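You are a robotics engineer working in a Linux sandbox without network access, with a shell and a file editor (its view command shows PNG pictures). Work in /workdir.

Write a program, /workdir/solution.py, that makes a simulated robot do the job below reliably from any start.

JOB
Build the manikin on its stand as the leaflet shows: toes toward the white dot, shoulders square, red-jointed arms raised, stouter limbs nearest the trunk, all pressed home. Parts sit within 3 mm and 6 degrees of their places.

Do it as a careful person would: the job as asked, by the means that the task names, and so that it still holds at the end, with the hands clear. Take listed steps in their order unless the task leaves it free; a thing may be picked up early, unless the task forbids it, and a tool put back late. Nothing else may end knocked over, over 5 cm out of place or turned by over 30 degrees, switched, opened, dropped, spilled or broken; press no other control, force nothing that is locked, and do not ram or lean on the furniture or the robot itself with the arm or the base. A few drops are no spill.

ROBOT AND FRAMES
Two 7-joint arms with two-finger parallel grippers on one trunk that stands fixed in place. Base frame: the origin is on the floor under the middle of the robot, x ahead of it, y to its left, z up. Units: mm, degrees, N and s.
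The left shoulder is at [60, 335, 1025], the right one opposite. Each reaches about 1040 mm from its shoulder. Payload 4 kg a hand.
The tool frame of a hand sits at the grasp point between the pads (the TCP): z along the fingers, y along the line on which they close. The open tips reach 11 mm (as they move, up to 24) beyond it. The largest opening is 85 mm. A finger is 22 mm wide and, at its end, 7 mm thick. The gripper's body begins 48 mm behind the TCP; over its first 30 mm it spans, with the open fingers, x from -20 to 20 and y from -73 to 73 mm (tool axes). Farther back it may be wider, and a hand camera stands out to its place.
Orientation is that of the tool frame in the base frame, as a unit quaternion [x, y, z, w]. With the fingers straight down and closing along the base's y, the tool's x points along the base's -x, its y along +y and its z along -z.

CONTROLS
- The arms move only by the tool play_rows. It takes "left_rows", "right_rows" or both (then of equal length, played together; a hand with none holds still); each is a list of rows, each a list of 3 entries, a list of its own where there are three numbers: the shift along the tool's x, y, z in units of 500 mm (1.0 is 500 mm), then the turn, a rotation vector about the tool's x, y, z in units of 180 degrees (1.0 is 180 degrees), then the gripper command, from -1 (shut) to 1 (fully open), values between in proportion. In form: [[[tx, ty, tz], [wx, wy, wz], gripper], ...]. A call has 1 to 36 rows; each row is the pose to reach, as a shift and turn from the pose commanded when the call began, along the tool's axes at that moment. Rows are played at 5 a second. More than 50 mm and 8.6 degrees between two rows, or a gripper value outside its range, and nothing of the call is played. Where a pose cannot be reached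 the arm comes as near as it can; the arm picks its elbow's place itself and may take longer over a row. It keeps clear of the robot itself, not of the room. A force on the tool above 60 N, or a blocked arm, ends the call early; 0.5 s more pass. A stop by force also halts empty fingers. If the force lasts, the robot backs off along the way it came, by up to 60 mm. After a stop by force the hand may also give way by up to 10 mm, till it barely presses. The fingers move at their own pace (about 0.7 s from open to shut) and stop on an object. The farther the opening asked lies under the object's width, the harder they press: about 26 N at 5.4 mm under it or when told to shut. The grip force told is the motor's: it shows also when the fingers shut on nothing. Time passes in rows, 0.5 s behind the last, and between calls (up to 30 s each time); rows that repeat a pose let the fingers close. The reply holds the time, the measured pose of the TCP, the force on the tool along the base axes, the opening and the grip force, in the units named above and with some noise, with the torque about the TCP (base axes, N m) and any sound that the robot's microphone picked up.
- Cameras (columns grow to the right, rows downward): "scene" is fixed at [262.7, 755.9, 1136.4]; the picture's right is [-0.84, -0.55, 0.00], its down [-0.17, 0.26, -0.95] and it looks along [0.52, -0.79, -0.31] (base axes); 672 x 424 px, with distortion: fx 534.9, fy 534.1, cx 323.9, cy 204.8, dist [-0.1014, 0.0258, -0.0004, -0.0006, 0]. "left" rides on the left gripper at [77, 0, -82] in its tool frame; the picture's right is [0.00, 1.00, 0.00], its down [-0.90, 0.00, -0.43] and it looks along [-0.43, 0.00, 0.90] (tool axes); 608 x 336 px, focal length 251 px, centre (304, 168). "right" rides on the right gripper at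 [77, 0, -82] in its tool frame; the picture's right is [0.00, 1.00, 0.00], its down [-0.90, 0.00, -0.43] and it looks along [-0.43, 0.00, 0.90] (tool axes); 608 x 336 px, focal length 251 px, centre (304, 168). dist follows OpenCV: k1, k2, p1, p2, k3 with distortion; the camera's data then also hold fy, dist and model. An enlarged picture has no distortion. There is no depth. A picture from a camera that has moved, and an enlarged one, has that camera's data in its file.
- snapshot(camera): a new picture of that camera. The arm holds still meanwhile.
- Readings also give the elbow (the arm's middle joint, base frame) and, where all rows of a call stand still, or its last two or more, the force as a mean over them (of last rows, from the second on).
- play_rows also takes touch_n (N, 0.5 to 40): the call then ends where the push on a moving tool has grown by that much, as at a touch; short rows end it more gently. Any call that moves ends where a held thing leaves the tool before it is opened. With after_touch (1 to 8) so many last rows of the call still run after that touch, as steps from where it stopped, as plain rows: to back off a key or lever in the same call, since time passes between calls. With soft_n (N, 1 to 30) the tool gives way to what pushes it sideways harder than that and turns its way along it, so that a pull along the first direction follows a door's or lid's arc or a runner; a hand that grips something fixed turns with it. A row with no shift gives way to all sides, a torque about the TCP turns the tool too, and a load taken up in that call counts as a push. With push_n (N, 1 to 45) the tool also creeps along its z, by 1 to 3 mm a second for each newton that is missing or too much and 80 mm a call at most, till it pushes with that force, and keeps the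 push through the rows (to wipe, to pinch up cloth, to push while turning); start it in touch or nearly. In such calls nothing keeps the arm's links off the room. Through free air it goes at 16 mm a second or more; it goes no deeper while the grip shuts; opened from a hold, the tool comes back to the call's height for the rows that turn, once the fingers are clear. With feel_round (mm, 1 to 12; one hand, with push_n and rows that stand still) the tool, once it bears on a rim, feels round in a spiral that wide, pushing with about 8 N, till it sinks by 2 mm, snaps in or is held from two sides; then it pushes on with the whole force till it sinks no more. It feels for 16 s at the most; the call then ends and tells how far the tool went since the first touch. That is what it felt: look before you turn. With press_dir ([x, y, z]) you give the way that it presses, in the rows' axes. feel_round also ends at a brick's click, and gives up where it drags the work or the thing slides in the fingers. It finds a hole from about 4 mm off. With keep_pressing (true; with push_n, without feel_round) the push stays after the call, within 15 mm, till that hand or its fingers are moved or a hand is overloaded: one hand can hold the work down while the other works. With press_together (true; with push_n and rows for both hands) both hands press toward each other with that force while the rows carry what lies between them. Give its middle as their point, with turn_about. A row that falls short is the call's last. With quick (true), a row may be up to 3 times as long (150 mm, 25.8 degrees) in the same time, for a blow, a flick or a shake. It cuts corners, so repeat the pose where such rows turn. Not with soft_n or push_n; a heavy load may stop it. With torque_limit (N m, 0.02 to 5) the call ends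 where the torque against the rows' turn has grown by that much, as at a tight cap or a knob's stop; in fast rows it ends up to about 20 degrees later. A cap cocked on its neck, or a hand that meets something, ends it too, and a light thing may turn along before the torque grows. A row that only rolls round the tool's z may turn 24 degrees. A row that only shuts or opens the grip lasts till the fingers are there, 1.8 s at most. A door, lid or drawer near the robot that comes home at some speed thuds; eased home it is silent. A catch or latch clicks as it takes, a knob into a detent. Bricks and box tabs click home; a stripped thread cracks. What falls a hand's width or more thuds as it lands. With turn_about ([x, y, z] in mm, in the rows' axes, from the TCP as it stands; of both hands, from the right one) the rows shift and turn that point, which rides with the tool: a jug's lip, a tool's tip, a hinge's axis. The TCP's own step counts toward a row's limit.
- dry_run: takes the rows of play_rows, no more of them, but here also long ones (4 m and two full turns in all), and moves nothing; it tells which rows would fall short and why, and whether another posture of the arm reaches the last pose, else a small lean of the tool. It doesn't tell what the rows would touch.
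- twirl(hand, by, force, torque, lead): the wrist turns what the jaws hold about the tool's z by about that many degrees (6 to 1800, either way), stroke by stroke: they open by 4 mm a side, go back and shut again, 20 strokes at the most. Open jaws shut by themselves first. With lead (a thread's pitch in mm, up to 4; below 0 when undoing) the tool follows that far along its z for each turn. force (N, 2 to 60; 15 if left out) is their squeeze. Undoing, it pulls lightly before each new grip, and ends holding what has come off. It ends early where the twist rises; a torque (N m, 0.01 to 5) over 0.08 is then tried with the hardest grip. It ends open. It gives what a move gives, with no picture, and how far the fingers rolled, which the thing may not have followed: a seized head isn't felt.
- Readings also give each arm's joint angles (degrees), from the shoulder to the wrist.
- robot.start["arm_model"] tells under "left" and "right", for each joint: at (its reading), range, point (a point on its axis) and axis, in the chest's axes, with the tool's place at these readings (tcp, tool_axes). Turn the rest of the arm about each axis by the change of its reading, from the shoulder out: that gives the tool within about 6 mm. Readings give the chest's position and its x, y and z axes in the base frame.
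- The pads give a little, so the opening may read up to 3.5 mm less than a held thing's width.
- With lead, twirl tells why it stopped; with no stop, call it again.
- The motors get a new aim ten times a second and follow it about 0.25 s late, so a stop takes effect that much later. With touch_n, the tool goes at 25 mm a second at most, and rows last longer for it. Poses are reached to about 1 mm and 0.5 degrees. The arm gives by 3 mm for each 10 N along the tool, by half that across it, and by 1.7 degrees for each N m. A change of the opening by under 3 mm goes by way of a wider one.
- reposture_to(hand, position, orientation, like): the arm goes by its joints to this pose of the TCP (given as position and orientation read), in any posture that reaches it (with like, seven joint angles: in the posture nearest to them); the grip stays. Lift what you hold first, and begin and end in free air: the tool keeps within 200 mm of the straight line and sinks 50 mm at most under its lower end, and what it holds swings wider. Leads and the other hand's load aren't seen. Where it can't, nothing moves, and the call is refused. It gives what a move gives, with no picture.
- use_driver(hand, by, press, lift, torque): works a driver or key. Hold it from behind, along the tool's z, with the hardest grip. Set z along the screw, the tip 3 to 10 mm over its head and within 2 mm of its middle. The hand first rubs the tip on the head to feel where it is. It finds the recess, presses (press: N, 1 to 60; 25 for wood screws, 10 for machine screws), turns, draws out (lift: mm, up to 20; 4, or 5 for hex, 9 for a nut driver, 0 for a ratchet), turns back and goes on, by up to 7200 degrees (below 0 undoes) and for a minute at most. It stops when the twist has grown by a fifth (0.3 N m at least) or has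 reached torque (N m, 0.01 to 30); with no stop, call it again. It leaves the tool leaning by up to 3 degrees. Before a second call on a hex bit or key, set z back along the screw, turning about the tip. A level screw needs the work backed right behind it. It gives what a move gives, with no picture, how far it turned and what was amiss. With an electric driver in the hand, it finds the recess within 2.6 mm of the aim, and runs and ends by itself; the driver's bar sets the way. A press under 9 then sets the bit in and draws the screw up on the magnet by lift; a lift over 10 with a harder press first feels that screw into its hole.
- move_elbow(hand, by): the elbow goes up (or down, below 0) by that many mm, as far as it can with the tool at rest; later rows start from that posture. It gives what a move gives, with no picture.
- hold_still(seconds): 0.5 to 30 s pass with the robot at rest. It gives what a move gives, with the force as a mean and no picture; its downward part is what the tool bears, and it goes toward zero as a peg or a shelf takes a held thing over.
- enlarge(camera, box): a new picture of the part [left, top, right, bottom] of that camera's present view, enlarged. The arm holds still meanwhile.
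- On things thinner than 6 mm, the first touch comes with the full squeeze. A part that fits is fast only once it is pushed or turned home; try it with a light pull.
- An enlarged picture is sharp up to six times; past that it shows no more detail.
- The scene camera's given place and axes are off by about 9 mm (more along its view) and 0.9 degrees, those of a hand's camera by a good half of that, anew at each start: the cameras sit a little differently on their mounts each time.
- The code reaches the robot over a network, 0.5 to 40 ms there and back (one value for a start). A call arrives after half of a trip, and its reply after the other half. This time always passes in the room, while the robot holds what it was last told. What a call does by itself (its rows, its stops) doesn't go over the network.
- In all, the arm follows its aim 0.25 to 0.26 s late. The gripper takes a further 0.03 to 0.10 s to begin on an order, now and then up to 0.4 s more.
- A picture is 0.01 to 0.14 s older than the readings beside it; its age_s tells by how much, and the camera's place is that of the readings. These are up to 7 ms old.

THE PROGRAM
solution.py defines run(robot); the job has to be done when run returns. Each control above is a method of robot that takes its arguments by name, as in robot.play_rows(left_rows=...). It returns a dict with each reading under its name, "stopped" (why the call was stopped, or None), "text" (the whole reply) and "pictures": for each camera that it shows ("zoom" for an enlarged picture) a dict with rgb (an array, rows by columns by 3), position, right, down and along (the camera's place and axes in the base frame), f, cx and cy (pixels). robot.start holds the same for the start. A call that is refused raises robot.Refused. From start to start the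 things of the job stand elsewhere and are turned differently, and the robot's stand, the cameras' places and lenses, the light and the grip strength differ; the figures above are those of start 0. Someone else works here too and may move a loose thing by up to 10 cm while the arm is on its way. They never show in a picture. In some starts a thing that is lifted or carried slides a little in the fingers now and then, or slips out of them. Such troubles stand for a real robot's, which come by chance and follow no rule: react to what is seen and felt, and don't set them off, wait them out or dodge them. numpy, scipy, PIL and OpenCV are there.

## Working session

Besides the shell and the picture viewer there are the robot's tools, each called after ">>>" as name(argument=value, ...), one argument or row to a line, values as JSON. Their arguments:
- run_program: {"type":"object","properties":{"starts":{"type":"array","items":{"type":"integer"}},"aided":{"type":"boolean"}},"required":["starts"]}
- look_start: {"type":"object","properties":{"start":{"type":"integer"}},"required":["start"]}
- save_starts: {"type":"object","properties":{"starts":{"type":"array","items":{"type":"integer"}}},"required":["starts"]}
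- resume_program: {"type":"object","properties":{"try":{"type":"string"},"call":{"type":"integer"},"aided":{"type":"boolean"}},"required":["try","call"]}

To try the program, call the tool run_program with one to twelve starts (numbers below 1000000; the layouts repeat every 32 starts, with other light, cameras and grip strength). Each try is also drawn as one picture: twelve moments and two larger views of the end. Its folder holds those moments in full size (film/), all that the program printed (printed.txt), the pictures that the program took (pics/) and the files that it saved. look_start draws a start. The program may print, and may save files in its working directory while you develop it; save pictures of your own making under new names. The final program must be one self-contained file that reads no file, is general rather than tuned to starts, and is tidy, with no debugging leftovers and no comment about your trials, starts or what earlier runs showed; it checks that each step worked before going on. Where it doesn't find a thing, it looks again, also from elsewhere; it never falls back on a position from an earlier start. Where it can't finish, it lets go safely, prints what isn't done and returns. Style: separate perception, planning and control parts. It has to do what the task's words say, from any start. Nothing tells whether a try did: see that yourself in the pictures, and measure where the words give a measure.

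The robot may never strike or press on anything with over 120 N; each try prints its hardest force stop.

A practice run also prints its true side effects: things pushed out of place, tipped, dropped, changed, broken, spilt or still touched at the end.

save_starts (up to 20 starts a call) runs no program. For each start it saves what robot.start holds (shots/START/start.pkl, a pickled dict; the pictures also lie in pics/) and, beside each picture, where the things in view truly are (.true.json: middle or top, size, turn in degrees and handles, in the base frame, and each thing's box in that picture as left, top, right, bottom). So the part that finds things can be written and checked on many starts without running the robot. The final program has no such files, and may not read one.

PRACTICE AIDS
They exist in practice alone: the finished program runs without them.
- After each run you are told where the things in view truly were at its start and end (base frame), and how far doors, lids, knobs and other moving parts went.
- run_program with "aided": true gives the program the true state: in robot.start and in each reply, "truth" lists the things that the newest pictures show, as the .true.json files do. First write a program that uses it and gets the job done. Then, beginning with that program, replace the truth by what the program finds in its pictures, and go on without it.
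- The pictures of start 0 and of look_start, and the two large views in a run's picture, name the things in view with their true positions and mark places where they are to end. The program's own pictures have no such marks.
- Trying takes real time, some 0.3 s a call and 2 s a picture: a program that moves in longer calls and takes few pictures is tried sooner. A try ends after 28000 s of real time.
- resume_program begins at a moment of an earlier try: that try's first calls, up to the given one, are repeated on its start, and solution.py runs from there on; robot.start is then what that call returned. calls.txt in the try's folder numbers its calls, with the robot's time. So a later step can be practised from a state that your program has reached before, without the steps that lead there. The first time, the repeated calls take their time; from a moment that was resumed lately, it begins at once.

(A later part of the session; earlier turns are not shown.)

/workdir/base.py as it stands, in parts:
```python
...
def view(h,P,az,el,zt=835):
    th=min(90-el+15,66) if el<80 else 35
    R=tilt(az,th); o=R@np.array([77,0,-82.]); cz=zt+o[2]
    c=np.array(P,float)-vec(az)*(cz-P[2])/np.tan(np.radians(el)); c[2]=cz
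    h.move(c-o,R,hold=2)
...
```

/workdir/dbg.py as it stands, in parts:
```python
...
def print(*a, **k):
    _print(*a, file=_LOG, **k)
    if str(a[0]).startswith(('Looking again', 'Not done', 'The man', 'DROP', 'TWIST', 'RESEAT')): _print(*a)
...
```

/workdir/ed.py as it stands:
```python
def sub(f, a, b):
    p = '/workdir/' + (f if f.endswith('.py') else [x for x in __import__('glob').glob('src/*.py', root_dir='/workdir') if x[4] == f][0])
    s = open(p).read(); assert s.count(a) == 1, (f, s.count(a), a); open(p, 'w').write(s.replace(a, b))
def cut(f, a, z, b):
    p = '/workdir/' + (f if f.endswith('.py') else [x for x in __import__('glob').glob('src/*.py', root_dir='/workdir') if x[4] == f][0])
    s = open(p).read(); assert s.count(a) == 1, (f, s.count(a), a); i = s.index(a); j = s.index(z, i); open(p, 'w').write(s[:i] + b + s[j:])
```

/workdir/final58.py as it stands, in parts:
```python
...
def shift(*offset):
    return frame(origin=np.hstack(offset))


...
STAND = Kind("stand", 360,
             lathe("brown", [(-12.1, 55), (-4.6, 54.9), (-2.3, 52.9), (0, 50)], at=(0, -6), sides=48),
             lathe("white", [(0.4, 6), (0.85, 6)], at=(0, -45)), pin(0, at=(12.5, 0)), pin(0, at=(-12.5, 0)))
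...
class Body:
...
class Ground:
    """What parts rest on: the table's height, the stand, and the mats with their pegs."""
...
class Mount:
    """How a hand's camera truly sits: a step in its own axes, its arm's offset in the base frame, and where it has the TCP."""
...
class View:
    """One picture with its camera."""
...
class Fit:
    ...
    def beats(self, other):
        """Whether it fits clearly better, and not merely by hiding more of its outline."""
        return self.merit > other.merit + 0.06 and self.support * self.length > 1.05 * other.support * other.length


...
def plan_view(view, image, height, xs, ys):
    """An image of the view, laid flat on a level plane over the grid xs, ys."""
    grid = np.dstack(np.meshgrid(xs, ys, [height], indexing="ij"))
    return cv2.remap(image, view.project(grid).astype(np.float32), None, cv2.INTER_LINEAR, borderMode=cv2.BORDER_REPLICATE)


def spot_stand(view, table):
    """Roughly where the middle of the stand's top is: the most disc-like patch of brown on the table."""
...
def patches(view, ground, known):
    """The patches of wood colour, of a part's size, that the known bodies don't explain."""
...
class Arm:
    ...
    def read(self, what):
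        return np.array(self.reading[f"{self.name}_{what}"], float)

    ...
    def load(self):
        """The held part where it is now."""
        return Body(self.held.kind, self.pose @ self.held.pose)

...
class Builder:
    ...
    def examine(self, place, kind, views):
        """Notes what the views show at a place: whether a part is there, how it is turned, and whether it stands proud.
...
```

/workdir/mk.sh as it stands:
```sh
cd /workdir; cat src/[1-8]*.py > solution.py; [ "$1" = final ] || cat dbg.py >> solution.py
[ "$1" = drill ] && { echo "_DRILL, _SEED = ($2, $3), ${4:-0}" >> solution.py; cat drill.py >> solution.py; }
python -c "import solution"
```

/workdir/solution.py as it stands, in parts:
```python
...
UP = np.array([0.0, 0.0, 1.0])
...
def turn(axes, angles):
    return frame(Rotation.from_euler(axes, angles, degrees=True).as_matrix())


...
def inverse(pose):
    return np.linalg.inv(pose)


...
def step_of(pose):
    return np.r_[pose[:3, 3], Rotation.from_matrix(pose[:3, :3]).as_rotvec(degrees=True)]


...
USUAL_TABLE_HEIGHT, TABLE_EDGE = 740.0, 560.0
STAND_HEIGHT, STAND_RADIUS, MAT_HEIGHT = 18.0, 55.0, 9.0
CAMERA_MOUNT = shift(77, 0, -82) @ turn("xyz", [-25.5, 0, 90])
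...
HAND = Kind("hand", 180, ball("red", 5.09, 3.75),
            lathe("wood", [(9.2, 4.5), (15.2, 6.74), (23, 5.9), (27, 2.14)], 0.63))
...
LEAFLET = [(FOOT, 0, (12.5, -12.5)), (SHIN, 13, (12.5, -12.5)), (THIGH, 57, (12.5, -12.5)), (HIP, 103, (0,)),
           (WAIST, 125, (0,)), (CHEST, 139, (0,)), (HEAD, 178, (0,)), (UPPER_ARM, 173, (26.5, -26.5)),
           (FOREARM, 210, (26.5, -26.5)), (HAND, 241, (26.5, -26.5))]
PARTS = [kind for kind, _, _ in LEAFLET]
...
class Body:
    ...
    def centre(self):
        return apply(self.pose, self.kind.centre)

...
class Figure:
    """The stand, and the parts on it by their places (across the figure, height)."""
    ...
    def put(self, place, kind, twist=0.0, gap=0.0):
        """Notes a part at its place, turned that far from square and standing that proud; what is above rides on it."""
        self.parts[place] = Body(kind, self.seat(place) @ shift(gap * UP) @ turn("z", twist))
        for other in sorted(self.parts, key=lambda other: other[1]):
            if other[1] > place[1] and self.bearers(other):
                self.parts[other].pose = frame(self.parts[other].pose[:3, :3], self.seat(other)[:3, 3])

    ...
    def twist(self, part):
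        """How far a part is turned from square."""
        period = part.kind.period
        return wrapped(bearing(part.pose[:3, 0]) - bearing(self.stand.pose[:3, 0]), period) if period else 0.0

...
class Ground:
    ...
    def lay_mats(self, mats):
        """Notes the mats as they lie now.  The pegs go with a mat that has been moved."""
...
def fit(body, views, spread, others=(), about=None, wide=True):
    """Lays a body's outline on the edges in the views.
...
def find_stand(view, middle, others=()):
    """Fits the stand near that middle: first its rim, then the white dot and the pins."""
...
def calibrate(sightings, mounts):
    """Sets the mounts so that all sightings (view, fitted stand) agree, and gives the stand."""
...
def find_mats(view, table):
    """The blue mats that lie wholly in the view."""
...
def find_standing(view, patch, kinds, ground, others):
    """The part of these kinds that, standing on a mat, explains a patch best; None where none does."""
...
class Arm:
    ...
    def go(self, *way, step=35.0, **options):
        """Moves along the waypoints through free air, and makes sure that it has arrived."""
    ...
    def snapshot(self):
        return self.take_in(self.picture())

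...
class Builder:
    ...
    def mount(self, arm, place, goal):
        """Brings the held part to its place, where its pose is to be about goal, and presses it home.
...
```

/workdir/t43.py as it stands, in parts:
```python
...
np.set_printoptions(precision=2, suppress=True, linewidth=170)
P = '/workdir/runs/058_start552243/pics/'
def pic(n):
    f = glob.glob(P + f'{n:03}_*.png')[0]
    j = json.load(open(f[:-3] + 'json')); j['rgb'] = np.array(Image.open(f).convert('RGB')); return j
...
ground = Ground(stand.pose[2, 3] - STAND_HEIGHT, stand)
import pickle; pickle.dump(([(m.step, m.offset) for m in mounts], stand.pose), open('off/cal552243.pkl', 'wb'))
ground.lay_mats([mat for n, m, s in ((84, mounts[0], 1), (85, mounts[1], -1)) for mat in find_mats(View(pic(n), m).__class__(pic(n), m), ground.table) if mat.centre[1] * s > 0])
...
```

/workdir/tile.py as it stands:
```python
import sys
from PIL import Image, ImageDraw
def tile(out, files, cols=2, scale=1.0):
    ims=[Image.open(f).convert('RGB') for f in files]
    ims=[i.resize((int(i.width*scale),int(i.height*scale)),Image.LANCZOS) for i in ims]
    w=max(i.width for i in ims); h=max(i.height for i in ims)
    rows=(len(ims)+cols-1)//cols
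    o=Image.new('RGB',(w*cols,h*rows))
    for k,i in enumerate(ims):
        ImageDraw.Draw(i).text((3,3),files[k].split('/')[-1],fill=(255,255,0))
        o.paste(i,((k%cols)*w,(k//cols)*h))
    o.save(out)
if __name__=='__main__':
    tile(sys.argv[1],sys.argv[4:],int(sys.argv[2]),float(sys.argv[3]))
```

View /workdir/v/s552.png

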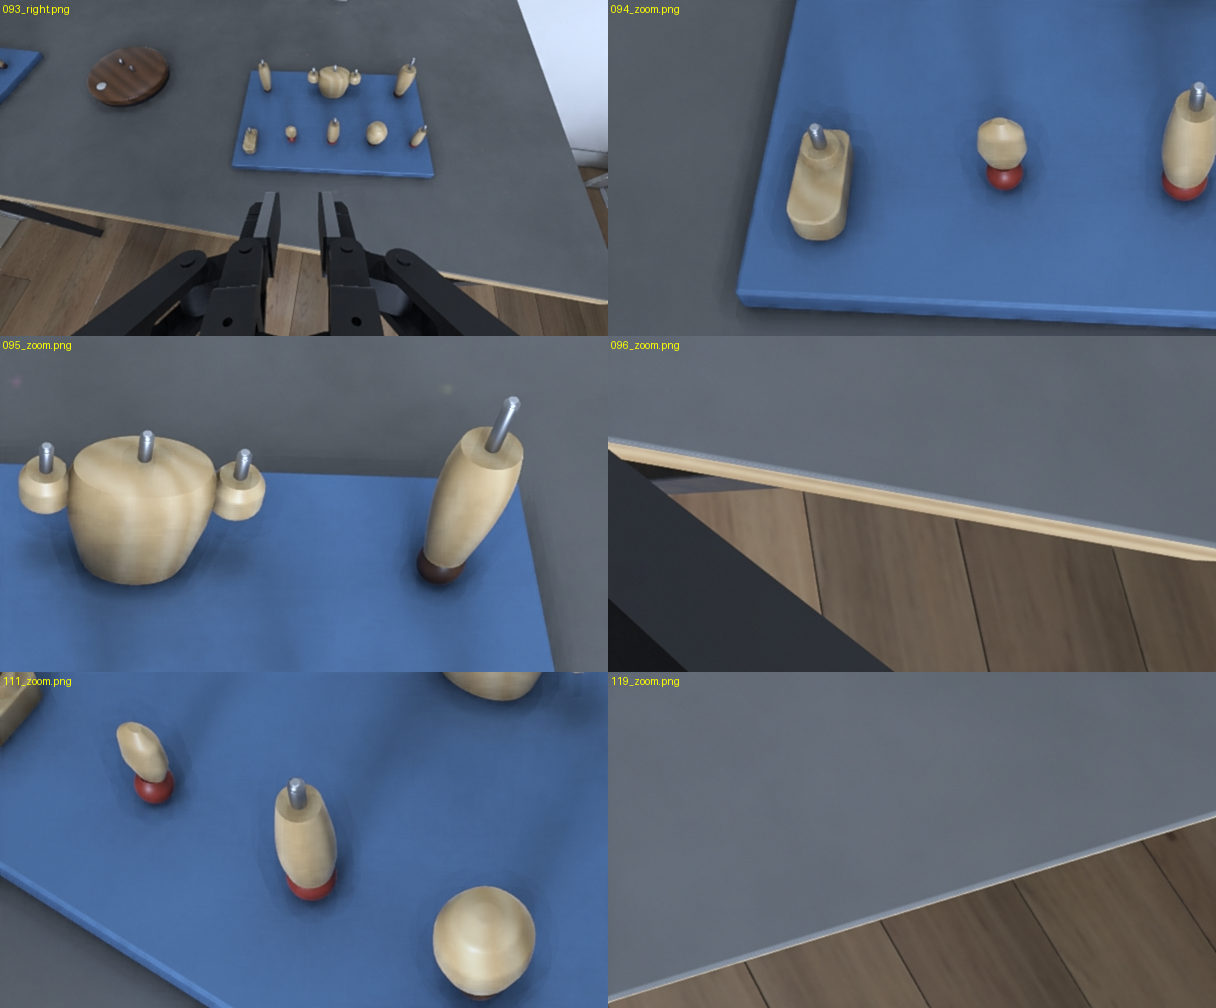

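```bash
cd /workdir; cat > t44.py <<'EOF'
import sys, json, glob, pickle, re
sys.path.insert(0, '/workdir')
import final58 as S, numpy as np
from final58 import *
from PIL import Image
np.set_printoptions(precision=2, suppress=True, linewidth=170)
def pic(f):
    j = json.load(open(f[:-3] + 'json')); j['rgb'] = np.array(Image.open(f).convert('RGB')); return j
S.WOOD_WARMTH = -9
for d in sorted(glob.glob('runs/058_*') + glob.glob('runs/056_*')):
    for side in ('left', 'right'):
        fs = [f for f in sorted(glob.glob(f'{d}/pics/0[6-9]?_{side}.png'))]
        if len(fs) < 2: continue
        v = View(pic(fs[1]), Mount())
        mid = spot_stand(v, 740)
        stand = Body(STAND, shift(mid if mid is not None else (750, 0, 758)))
        g = Ground(740, stand); sg = 1 if side == 'left' else -1
        ps = [p for p in patches(v, g, [stand]) if 620 < p.spot[0] < 830 and 120 < p.spot[1] * sg < 450]
        w = np.sort([np.percentile(v.warmth[p.rows, p.columns], 85) for p in ps])
        tab = plan_view(v, v.warmth, 740, np.arange(600, 900, 10.0), np.arange(60, 500, 10.0) * sg)
        near = plan_view(v, v.warmth, 740, np.arange(600, 880, 10.0), np.arange(-120, 120, 10.0))
        print(d[5:], side, fs[1][-13:], len(ps), w[[0, 1, -1]] if len(w) > 1 else w, 'table %.2f %.2f' % (np.median(tab), np.median(near)))
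EOF
OMP_NUM_THREADS=1 timeout 100 python t44.py; grep -n WOOD_WARMTH src/*.py | cut -c1-160
```

```text
056_start331842 left /083_left.png 8 [0.52 0.54 0.57] table 0.13 0.27
056_start331842 right 084_right.png 8 [0.58 0.6  0.73] table 0.18 0.19
056_start439941 left /085_left.png 8 [0.5  0.59 0.84] table 0.24 0.20
056_start439941 right 086_right.png 8 [0.48 0.5  0.56] table 0.13 0.16
056_start619791 left /076_left.png 8 [0.52 0.54 0.61] table 0.14 0.15
056_start717152 left /083_left.png 8 [0.51 0.52 0.56] table 0.12 0.13
056_start717152 right 084_right.png 8 [0.57 0.58 0.67] table 0.11 0.08
056_start747693 left /083_left.png 8 [0.54 0.55 0.61] table 0.17 0.18
056_start747693 right 084_right.png 8 [0.39 0.41 0.49] table 0.05 0.06
056_start787976 left /083_left.png 8 [0.46 0.47 0.56] table 0.10 0.09
056_start787976 right 084_right.png 8 [0.32 0.38 0.49] table -0.03 0.07
056_start839820 left /082_left.png 8 [0.39 0.41 0.45] table 0.02 0.02
056_start839820 right 083_right.png 8 [0.36 0.37 0.44] table 0.02 0.03
056_start841795 left /089_left.png 8 [0.47 0.5  0.61] table 0.07 0.07
056_start841795 right 080_right.png 8 [0.49 0.52 0.57] table 0.15 0.16
056_start897799 left /089_left.png 8 [0.37 0.39 0.45] table 0.03 0.03
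056_start897799 right 080_right.png 8 [0.33 0.34 0.4 ] table -0.02 -0.01
056_start94416 left /083_left.png 8 [0.5  0.56 0.64] table 0.11 0.11
056_start94416 right 085_right.png 8 [0.45 0.47 0.53] table 0.10 0.11
056_start945169 left /083_left.png 8 [0.52 0.53 0.62] table 0.11 0.10
056_start945169 right 084_right.png 8 [0.35 0.4  0.47] table 0.00 0.11
056_start946378 left /082_left.png 8 [0.41 0.43 0.46] table 0.04 0.05
056_start946378 right 083_right.png 8 [0.46 0.49 0.55] table 0.11 0.12
058_start118392 left /083_left.png 8 [0.48 0.5  0.54] table 0.13 0.14
058_start118392 right 084_right.png 8 [0.48 0.51 0.57] table 0.15 0.16
058_start182716 left /083_left.png 8 [0.54 0.56 0.6 ] table 0.15 0.19
058_start182716 right 084_right.png 8 [0.52 0.58 0.64] table 0.14 0.18
058_start228474 left /083_left.png 8 [0.66 0.7  0.81] table 0.26 0.23
058_start228474 right 084_right.png 8 [0.54 0.56 0.62] table 0.18 0.21
058_start322559 left /083_left.png 8 [0.39 0.39 0.44] table 0.02 0.02
058_start322559 right 084_right.png 8 [0.38 0.39 0.45] table 0.04 0.05
058_start325141 left /085_left.png 8 [0.42 0.45 0.47] table 0.04 0.05
058_start325141 right 086_right.png 8 [0.41 0.42 0.49] table 0.06 0.07
058_start453854 left /089_left.png 8 [0.5  0.51 0.57] table 0.14 0.15
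058_start453854 right 080_right.png 8 [0.47 0.48 0.58] table 0.11 0.12
058_start463233 left /083_left.png 8 [0.45 0.47 0.51] table 0.09 0.09
058_start463233 right 084_right.png 8 [0.43 0.45 0.52] table 0.10 0.11
058_start552243 left /084_left.png 8 [0.41 0.44 0.48] table 0.06 0.06
058_start552243 right 085_right.png 8 [0.19 0.23 0.27] table -0.16 -0.16
058_start555849 left /083_left.png 8 [0.4  0.43 0.47] table 0.03 0.04
058_start555849 right 084_right.png 8 [0.34 0.36 0.42] table -0.01 -0.01
058_start634158 left /084_left.png 8 [0.42 0.43 0.47] table 0.06 0.06
058_start634158 right 085_right.png 8 [0.44 0.45 0.51] table 0.09 0.09
058_start744503 left /083_left.png 8 [0.39 0.43 0.48] table 0.02 0.03
058_start744503 right 084_right.png 8 [0.35 0.39 0.44] table 0.00 0.01
058_start877652 left /085_left.png 8 [0.47 0.5  0.54] table 0.09 0.10
058_start877652 right 087_right.png 8 [0.64 0.67 0.75] table 0.23 0.21
src/2_perception.py:3:WOOD_WARMTH = 0.25
src/3_finding.py:108:            if np.percentile(view.warmth[rows, columns], 85) > WOOD_WARMTH:
src/3_finding.py:156:            vote = np.pad(np.where(wood, view.warmth > WOOD_WARMTH, -1) * ~hidden, 1)
```

```bash
cd /workdir; cat > e45.py <<'EOF'
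from ed import sub
sub('2', '''    """How a hand's camera truly sits: a step in its own axes, its arm's offset in the base frame, and where it has the TCP."""
''', '''    """How a hand's camera truly sits: a step in its own axes, its arm's offset in the base frame, and where it has the TCP.

    cast is how much too warm its colours are."""
''')
sub('2', '''    tcp: np.ndarray = field(default_factory=lambda: inverse(CAMERA_MOUNT)[:3, 3])
''', '''    tcp: np.ndarray = field(default_factory=lambda: inverse(CAMERA_MOUNT)[:3, 3])
    cast: float = 0.0
''')
sub('2', 'self.warmth, self.yellowness = red - blue, 2 * green - red - blue', 'self.warmth, self.yellowness = red - blue - mount.cast, 2 * green - red - blue')
sub('3', '''def spot_stand(view, table):''', '''def colour_cast(view, table):
    """By how much a view shows the grey table warmer than under lamps, or, below 0, colder than in white light."""
    warmth = float(np.median(plan_view(view, view.warmth, table, np.arange(600, 880, 10.0), np.arange(-120, 120, 10.0))))
    return warmth - min(max(warmth, 0.0), 0.25)


def spot_stand(view, table):''')
sub('6', '''        """Measures the cameras' mounts and the table's height on the stand."""''', '''        """Measures the cameras' colour casts on the table, and their mounts and the table's height on the stand."""''')
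sub('6', '''                arm.go(pose)
        sightings, tcps =''', '''                arm.go(pose)
        for arm in self.arms.values():
            arm.mount.cast += colour_cast(arm.snapshot(), USUAL_TABLE_HEIGHT)
        sightings, tcps =''')
EOF
python e45.py && sh mk.sh final && cat > t45.py <<'EOF'
import sys, json, glob, pickle
sys.path.insert(0, '/workdir')
import solution as S, numpy as np
from solution import *
from PIL import Image
np.set_printoptions(precision=2, suppress=True, linewidth=170)
def load(f):
    j = json.load(open(f[:-3] + 'json')); j['rgb'] = np.array(Image.open(f).convert('RGB')); return j
print([round(colour_cast(View(load(sorted(glob.glob(f'{d}/pics/0*_{s}.png'))[k]), Mount()), 740), 2) for d in sorted(glob.glob('runs/058_*')) for s, k in (('left', 1), ('right', 1))])
P = 'runs/058_start552243/pics/'
pic = lambda n: load(glob.glob(P + f'{n:03}_*.png')[0])
ms, pose = pickle.load(open('off/cal552243.pkl', 'rb')); mounts = [Mount(a, b) for a, b in ms]; stand = Body(STAND, pose)
for m, n in zip(mounts, (5, 36)): m.cast += colour_cast(View(pic(n), m), 740); print('cast', m.cast, spot_stand(View(pic(n), m), 740))
ground = Ground(pose[2, 3] - STAND_HEIGHT, stand)
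ground.lay_mats([mat for n, m, s in ((84, mounts[0], 1), (85, mounts[1], -1)) for mat in find_mats(View(pic(n), m), ground.table) if mat.centre[1] * s > 0]); print(len(ground.mats))
for n in (93, 103, 110, 118, 128):
    v = View(pic(n), mounts[1]); print(n, [tuple(p.spot[:2].round().astype(int).tolist()) for p in patches(v, ground, [stand]) if 555 < p.spot[0] < 1010 and -590 < p.spot[1] < 90])
for n in (94, 95, 111):
    v = View(pic(n), mounts[1])
    print(n, [(b.kind.name, b.centre.round().tolist()) for p in patches(v, ground, [stand]) if p.whole and (b := find_standing(v, p, PARTS, ground, [stand]))])
EOF
OMP_NUM_THREADS=1 timeout 100 python t45.py
```

```text
[0.0, 0.0, 0.0, 0.0, 0.0, 0.0, 0.0, 0.0, 0.0, 0.0, 0.0, 0.0, 0.0, 0.0, 0.0, -0.16, 0.0, -0.01, 0.0, 0.0, 0.0, 0.0, 0.0, 0.0]
cast 0.0 [757.   0. 758.]
cast -0.1550944298505783 [754.  -3. 758.]
2
93 [(781, -204), (805, -398), (788, -301), (702, -310), (709, -363), (691, -259), (672, -211), (710, -414), (555, -280)]
103 [(795, -405), (789, -305), (781, -211), (709, -416), (710, -368), (703, -315), (692, -261), (672, -211)]
110 [(774, -194), (783, -293), (672, -212), (799, -387), (688, -255), (697, -303), (704, -355), (707, -408), (558, -474)]
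118 [(798, -406), (784, -306), (775, -210), (706, -416), (704, -369), (697, -315), (689, -261), (673, -211), (559, -539)]
128 [(760, -204), (565, 8), (776, -319), (672, -211), (562, -130), (685, -314), (692, -364)]
94 [('hand', [686.0, -260.0, 762.0]), ('foot', [673.0, -211.0, 755.0])]
95 [('thigh', [781.0, -390.0, 772.0]), ('chest', [771.0, -301.0, 768.0])]
111 [('hand', [686.0, -260.0, 762.0]), ('upper arm', [691.0, -310.0, 767.0]), ('head', [697.0, -360.0, 767.0])]
```

```bash
cd /workdir; ls runs/058_start228474/pics | grep png | sort -n | awk -F_ '$1>690' | sed 's/.png//; s/_zoom/z/; s/_left/L/; s/_right/R/' | tr '\n' ' '
```

```text
694z 697z 706z 709z 710z 716z 717z 722z 725z 735z 736z 742z 745z 755z 758z 759z 766z 767z 775L 776z 777R 778z 779z 780z 785z 786z 787z 788z 789z 790z 795z 796z 797z 798z 799z 800z 801z 802z 803z 804z 809z 810z 811z 812z 817L 818R 819L 820z 821z 822z 823R 826z 829z 832z 835z 838z 844L 845z 846z 847R 850z 853z 856z 859z 862z 867L 868z 869z 870R 873z 876z 879z 882z 887L 888z 889z 890z 891R 892z 893z 894z 899L 900z 901z 902R 903z 907z 910z 913z 916z 919z 922z 925z 928z 931z 934z 939z 942z 945z 948z 951z 954z 957z 960z 963z 966z 969z 972z 976z 979z 982z 985z 988z 991z 994z 997z 1000z 1003z 1007z 1010z 1013z 1016z 1019z 1027L 1028z 1029R 1030z 1031z 1032z 1037z 1038z 1039z 1040z 1041z 1042z 1047z 1048z 1049z 1050z 1051z 1052z 1053z 1054z 1055z 1056z 1061z 1062z 1063z 1064z 1069L 1070R 1071L 1072z 1073z 1074z 1075R 1080L 1081z 1082z 1083R 1088L 1089R 1094L 1095z 1096z 1097z 1098R 1099z 1100z 1101z 1106z 1109z 1112z 1115z 1118z 1123L 1124z 1125z 1126R 1127z 1131z 1134z 1137z 1140z 1143z 1146z 1149z 1152z 1155z 1158z 1162z 1165z 1168z 1171z 1174z 1177z 1181z 1184z 1187z 1190z 1193z 1196z 1199z 1202z 1205z 1208z 1211z 1214z 1217z 1220z 1224z 1227z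 1230z 1234z 1237z 1240z 1243z 1246z 1254L 1255z 1256R 1257z 1258z 1259z 1264z 1265z 1266z 1267z 1268z 1269z 1274z 1275z 1276z 1277z 1278z 1279z 1280z 1281z 1282z 1283z 1288z 1289z 1290z 1291z 1296z 1299z 1309z 1310z 1317L 1318z 1319R 1320z 1321z 1322z 1327z 1328z 1329z 1330z 1331z 1333z 1338z 1339z 1340z 1341z 1342z 1343z 1344z 1345z 1346z 1347z 1352z 1353z 1354z 1355z 1361z 1364z 1374z 1375z 1382L 1383z 1384R 1385z 1386z 1387z 1392z 1393z 1394z 1395z 1396z 1397z 1402z 1403z 1404z 1405z 1406z 1407z 1408z 1409z 1410z 1411z 1416z 1417z 1418z 1419z 
```

```bash
cd /workdir; python tile.py v/h228.png 3 0.8 runs/058_start228474/pics/{758,759,766,767,809,810,811,812,1061,1062,1063,1064,1288,1289,1290,1291,1296,1299}_zoom.png
```

```text
(no output)
```

View /workdir/v/h228.png

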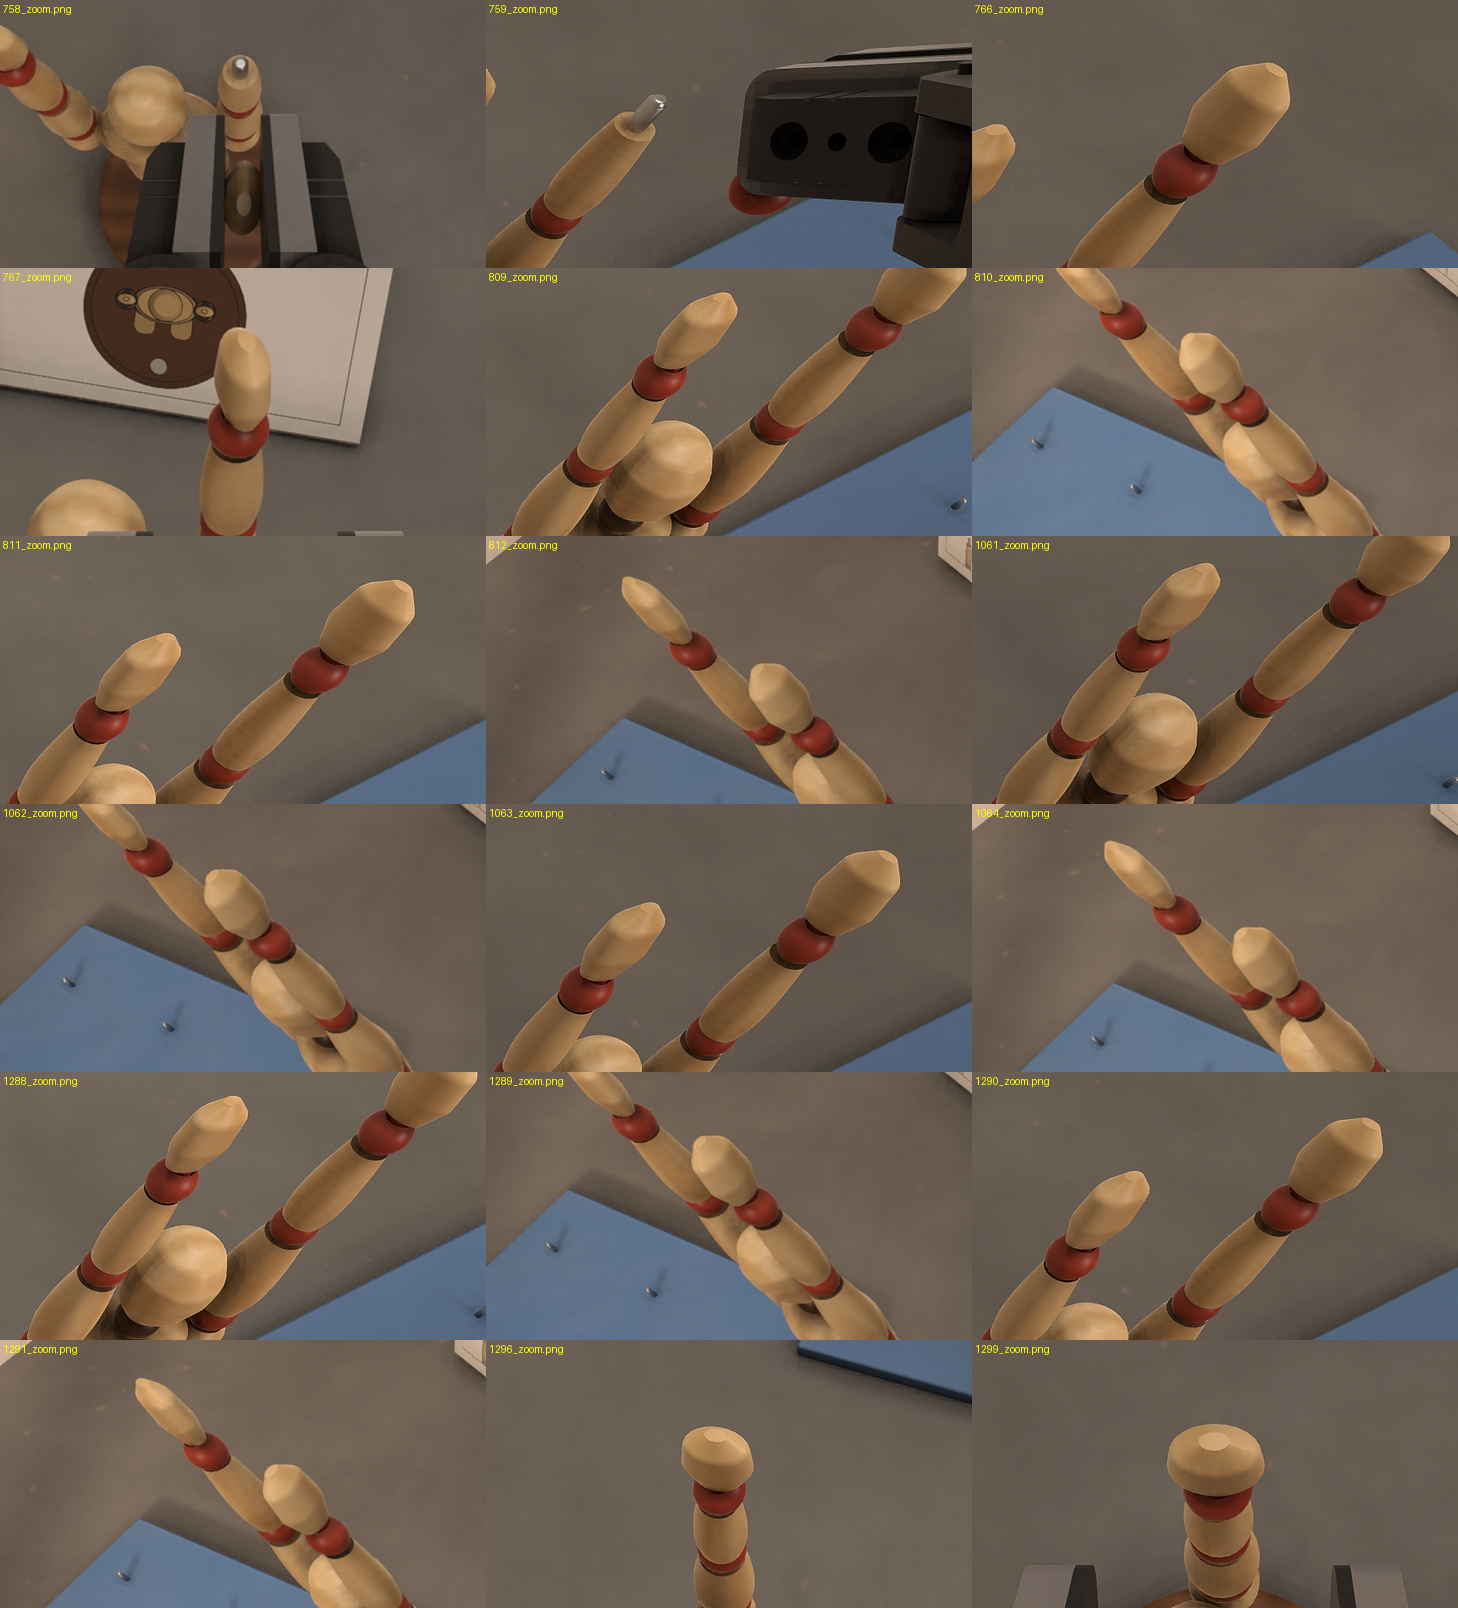

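```bash
cd /workdir; cat > t46.py <<'EOF'
import sys, json, glob, pickle
sys.path.insert(0, '/workdir')
import solution as S, numpy as np
from solution import *
from PIL import Image
np.set_printoptions(precision=2, suppress=True, linewidth=170)
P = 'runs/058_start228474/pics/'
def pic(n):
    f = glob.glob(P + f'{n:03}_*.png')[0]
    j = json.load(open(f[:-3] + 'json')); j['rgb'] = np.array(Image.open(f).convert('RGB')); return j
zs = sorted(int(f.split('/')[-1].split('_')[0]) for f in glob.glob(P + '*_zoom.png'))[:14]
mounts = [Mount(), Mount()]; sight = []
for m, ns in zip(mounts, (zs[:7], zs[7:])):
    for n in ns:
        v = View(pic(n), m); mid = spot_stand(v, 740)
        f = find_stand(v, mid if mid is not None else np.array([744., 16, 758]))
        if f.good: sight.append((v, f.body))
stand, mis = calibrate(sight, mounts); print(len(sight), step_of(stand.pose), mis)
fig = Figure(stand)
for kind, h, xs in LEAFLET[:-1]:
    for x in xs: fig.put((x, h), kind)
for ns in ((766, 767), (811, 812), (1063, 1064), (1290, 1291)):
    views = [View(pic(n), m) for n, m in zip(ns, mounts)]
    for x in (26.5, -26.5):
        seat = fig.seat((x, 241)); out = []
        for doubt, roll in ((1, 0), (2, 0), (1, 45), (1, 90), (1, 135), (2, 60), (2, 120)):
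            f = fit(Body(HAND, shift(2 * UP) @ seat @ turn('z', roll)), views, [0.8, 0.8, 1.3 * doubt, 0.3, 0.3, 2 * doubt ** 2 * HAND.turn_per_mm], fig.bodies)
            out.append('%d/%d: %.2f %4.0f' % (doubt, roll, f.support, fig.twist(f.body)))
        print(ns, x, ' | '.join(out), (f.body.pose - seat)[:3, 3])
EOF
OMP_NUM_THREADS=1 timeout 150 python t46.py
```

```text
14 [ 749.62   14.61  757.24   -0.     -0.   -100.94] 0.9738089061584575
(766, 767) 26.5 1/0: 0.39  -12 | 2/0: 0.47  -43 | 1/45: 0.35   50 | 1/90: 0.88  -70 | 1/135: 0.86  -69 | 2/60: 0.62  -82 | 2/120: 0.87  -70 [0.54 0.24 1.62]
(766, 767) -26.5 1/0: 1.00   -0 | 2/0: 1.00   -0 | 1/45: 0.67   43 | 1/90: 0.62   56 | 1/135: 1.00   -1 | 2/60: 0.67   44 | 2/120: 1.00   -0 [0.67 0.46 0.63]
(811, 812) 26.5 1/0: 0.48  -11 | 2/0: 0.49  -11 | 1/45: 0.64   88 | 1/90: 0.98  -69 | 1/135: 0.98  -68 | 2/60: 0.99  -69 | 2/120: 0.98  -68 [0.32 0.37 1.55]
(811, 812) -26.5 1/0: 0.92   -0 | 2/0: 0.90   -0 | 1/45: 0.78    3 | 1/90: 0.42   71 | 1/135: 0.77  -10 | 2/60: 0.56   25 | 2/120: 0.77  -10 [0.2  0.52 0.25]
(1063, 1064) 26.5 1/0: 0.52   -9 | 2/0: 0.50  -11 | 1/45: 0.65   86 | 1/90: 1.00  -68 | 1/135: 0.99  -68 | 2/60: 1.00  -68 | 2/120: 1.00  -68 [0.13 0.49 1.8 ]
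(1063, 1064) -26.5 1/0: 0.91    0 | 2/0: 0.92    0 | 1/45: 0.81    2 | 1/90: 0.45   72 | 1/135: 0.76   -9 | 2/60: 0.57   19 | 2/120: 0.76   -9 [0.01 0.56 0.5 ]
(1290, 1291) 26.5 1/0: 0.49  -25 | 2/0: 0.56  -41 | 1/45: 0.61   83 | 1/90: 0.99  -69 | 1/135: 0.98  -68 | 2/60: 0.99  -69 | 2/120: 0.99  -69 [0.07 0.28 1.79]
(1290, 1291) -26.5 1/0: 0.96    0 | 2/0: 0.97    0 | 1/45: 0.96    1 | 1/90: 0.50   73 | 1/135: 0.95   -1 | 2/60: 0.61   15 | 2/120: 0.80   -7 [0.01 0.34 0.55]
```

```bash
cd /workdir; cat > e46.py <<'EOF'
from ed import sub
sub('6', '''        found = fit(part, views, [0.8, 0.8, 1.3 * doubt, 0.3, 0.3, 2 * doubt ** 2 * kind.turn_per_mm], others)
''', '''        spread = [0.8, 0.8, 1.3 * doubt, 0.3, 0.3, 2 * doubt ** 2 * kind.turn_per_mm]
        found = fit(part, views, spread, others)
        if kind is HAND and found.support < 0.7:
            for roll in (45, 90, 135):
                rival = fit(Body(kind, part.pose @ turn("z", roll)), views, spread, others)
                found = rival if rival.good and rival.beats(found) else found
''')
EOF
python e46.py && sh mk.sh final && python - <<'EOF'
s = open('/workdir/t46.py').read()
s = s[:s.index('for ns in ((766')] + '''
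import types
b = object.__new__(Builder); b.work = types.SimpleNamespace(figure=fig, hands=[]); b.unpressed = set()
for ns, known in (((766, 767), True), ((811, 812), False), ((1063, 1064), False), ((758, 759), False), ((758, 759), True)):
    views = [View(pic(n), m) for n, m in zip(ns, mounts if ns[0] != 758 else mounts[::-1])]
    for x in (26.5, -26.5)[:1 if ns[0] == 758 else 2]:
        fig.parts.pop((x, 241), None); b.unpressed.discard((x, 241))
        if known: fig.put((x, 241), HAND)
        b.examine((x, 241), HAND, views); p = fig.parts.get((x, 241))
        print(ns, known, x, p and round(fig.twist(p), 1), (x, 241) in b.unpressed)
'''
open('/workdir/t47.py', 'w').write(s)
EOF
OMP_NUM_THREADS=1 timeout 100 python t47.py; diff final58.py solution.py; grep -c "development only" solution.py; md5sum solution.py; rm -rf src_v59; cp -r src src_v59; python -c "
import random; random.seed(11)
print([32*random.randrange(2000,30000)+l for l in (0,8,26,4,6,11,18,22,25,27,29)])"
```

```text
14 [ 749.62   14.61  757.24   -0.     -0.   -100.94] 0.9738089061584575
(766, 767) True 26.5 -70.1 False
(766, 767) True -26.5 -0.3 False
(811, 812) False 26.5 -68.6 True
(811, 812) False -26.5 -0.0 True
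(1063, 1064) False 26.5 -68.0 True
(1063, 1064) False -26.5 0.2 True
(758, 759) False 26.5 None False
(758, 759) True 26.5 None False
391c391,393
<     """How a hand's camera truly sits: a step in its own axes, its arm's offset in the base frame, and where it has the TCP."""
---
>     """How a hand's camera truly sits: a step in its own axes, its arm's offset in the base frame, and where it has the TCP.
> 
>     cast is how much too warm its colours are."""
394a397
>     cast: float = 0.0
411c414
<         self.warmth, self.yellowness = red - blue, 2 * green - red - blue
---
>         self.warmth, self.yellowness = red - blue - mount.cast, 2 * green - red - blue
610a614,619
> def colour_cast(view, table):
>     """By how much a view shows the grey table warmer than under lamps, or, below 0, colder than in white light."""
>     warmth = float(np.median(plan_view(view, view.warmth, table, np.arange(600, 880, 10.0), np.arange(-120, 120, 10.0))))
>     return warmth - min(max(warmth, 0.0), 0.25)
> 
> 
1585c1594
<         """Measures the cameras' mounts and the table's height on the stand."""
---
>         """Measures the cameras' colour casts on the table, and their mounts and the table's height on the stand."""
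1589a1599,1600
>         for arm in self.arms.values():
>             arm.mount.cast += colour_cast(arm.snapshot(), USUAL_TABLE_HEIGHT)
1769c1780,1785
<         found = fit(part, views, [0.8, 0.8, 1.3 * doubt, 0.3, 0.3, 2 * doubt ** 2 * kind.turn_per_mm], others)
---
>         spread = [0.8, 0.8, 1.3 * doubt, 0.3, 0.3, 2 * doubt ** 2 * kind.turn_per_mm]
>         found = fit(part, views, spread, others)
>         if kind is HAND and found.support < 0.7:
>             for roll in (45, 90, 135):
>                 rival = fit(Body(kind, part.pose @ turn("z", roll)), views, spread, others)
>                 found = rival if rival.good and rival.beats(found) else found
0
da787723f0c34b1198a82dc87693258d  solution.py
[538336, 650952, 883162, 552260, 537766, 596491, 679922, 263126, 257625, 906971, 600797]
```

```bash
cd /workdir && md5sum solution.py final58.py && python -c "import ast;ast.parse(open('solution.py').read());print('ok')" && wc -l solution.py
```

```text
da787723f0c34b1198a82dc87693258d  solution.py
a226b09e7b5bb3b4ba7a4ecebe5be52b  final58.py
ok
2039 solution.py
```

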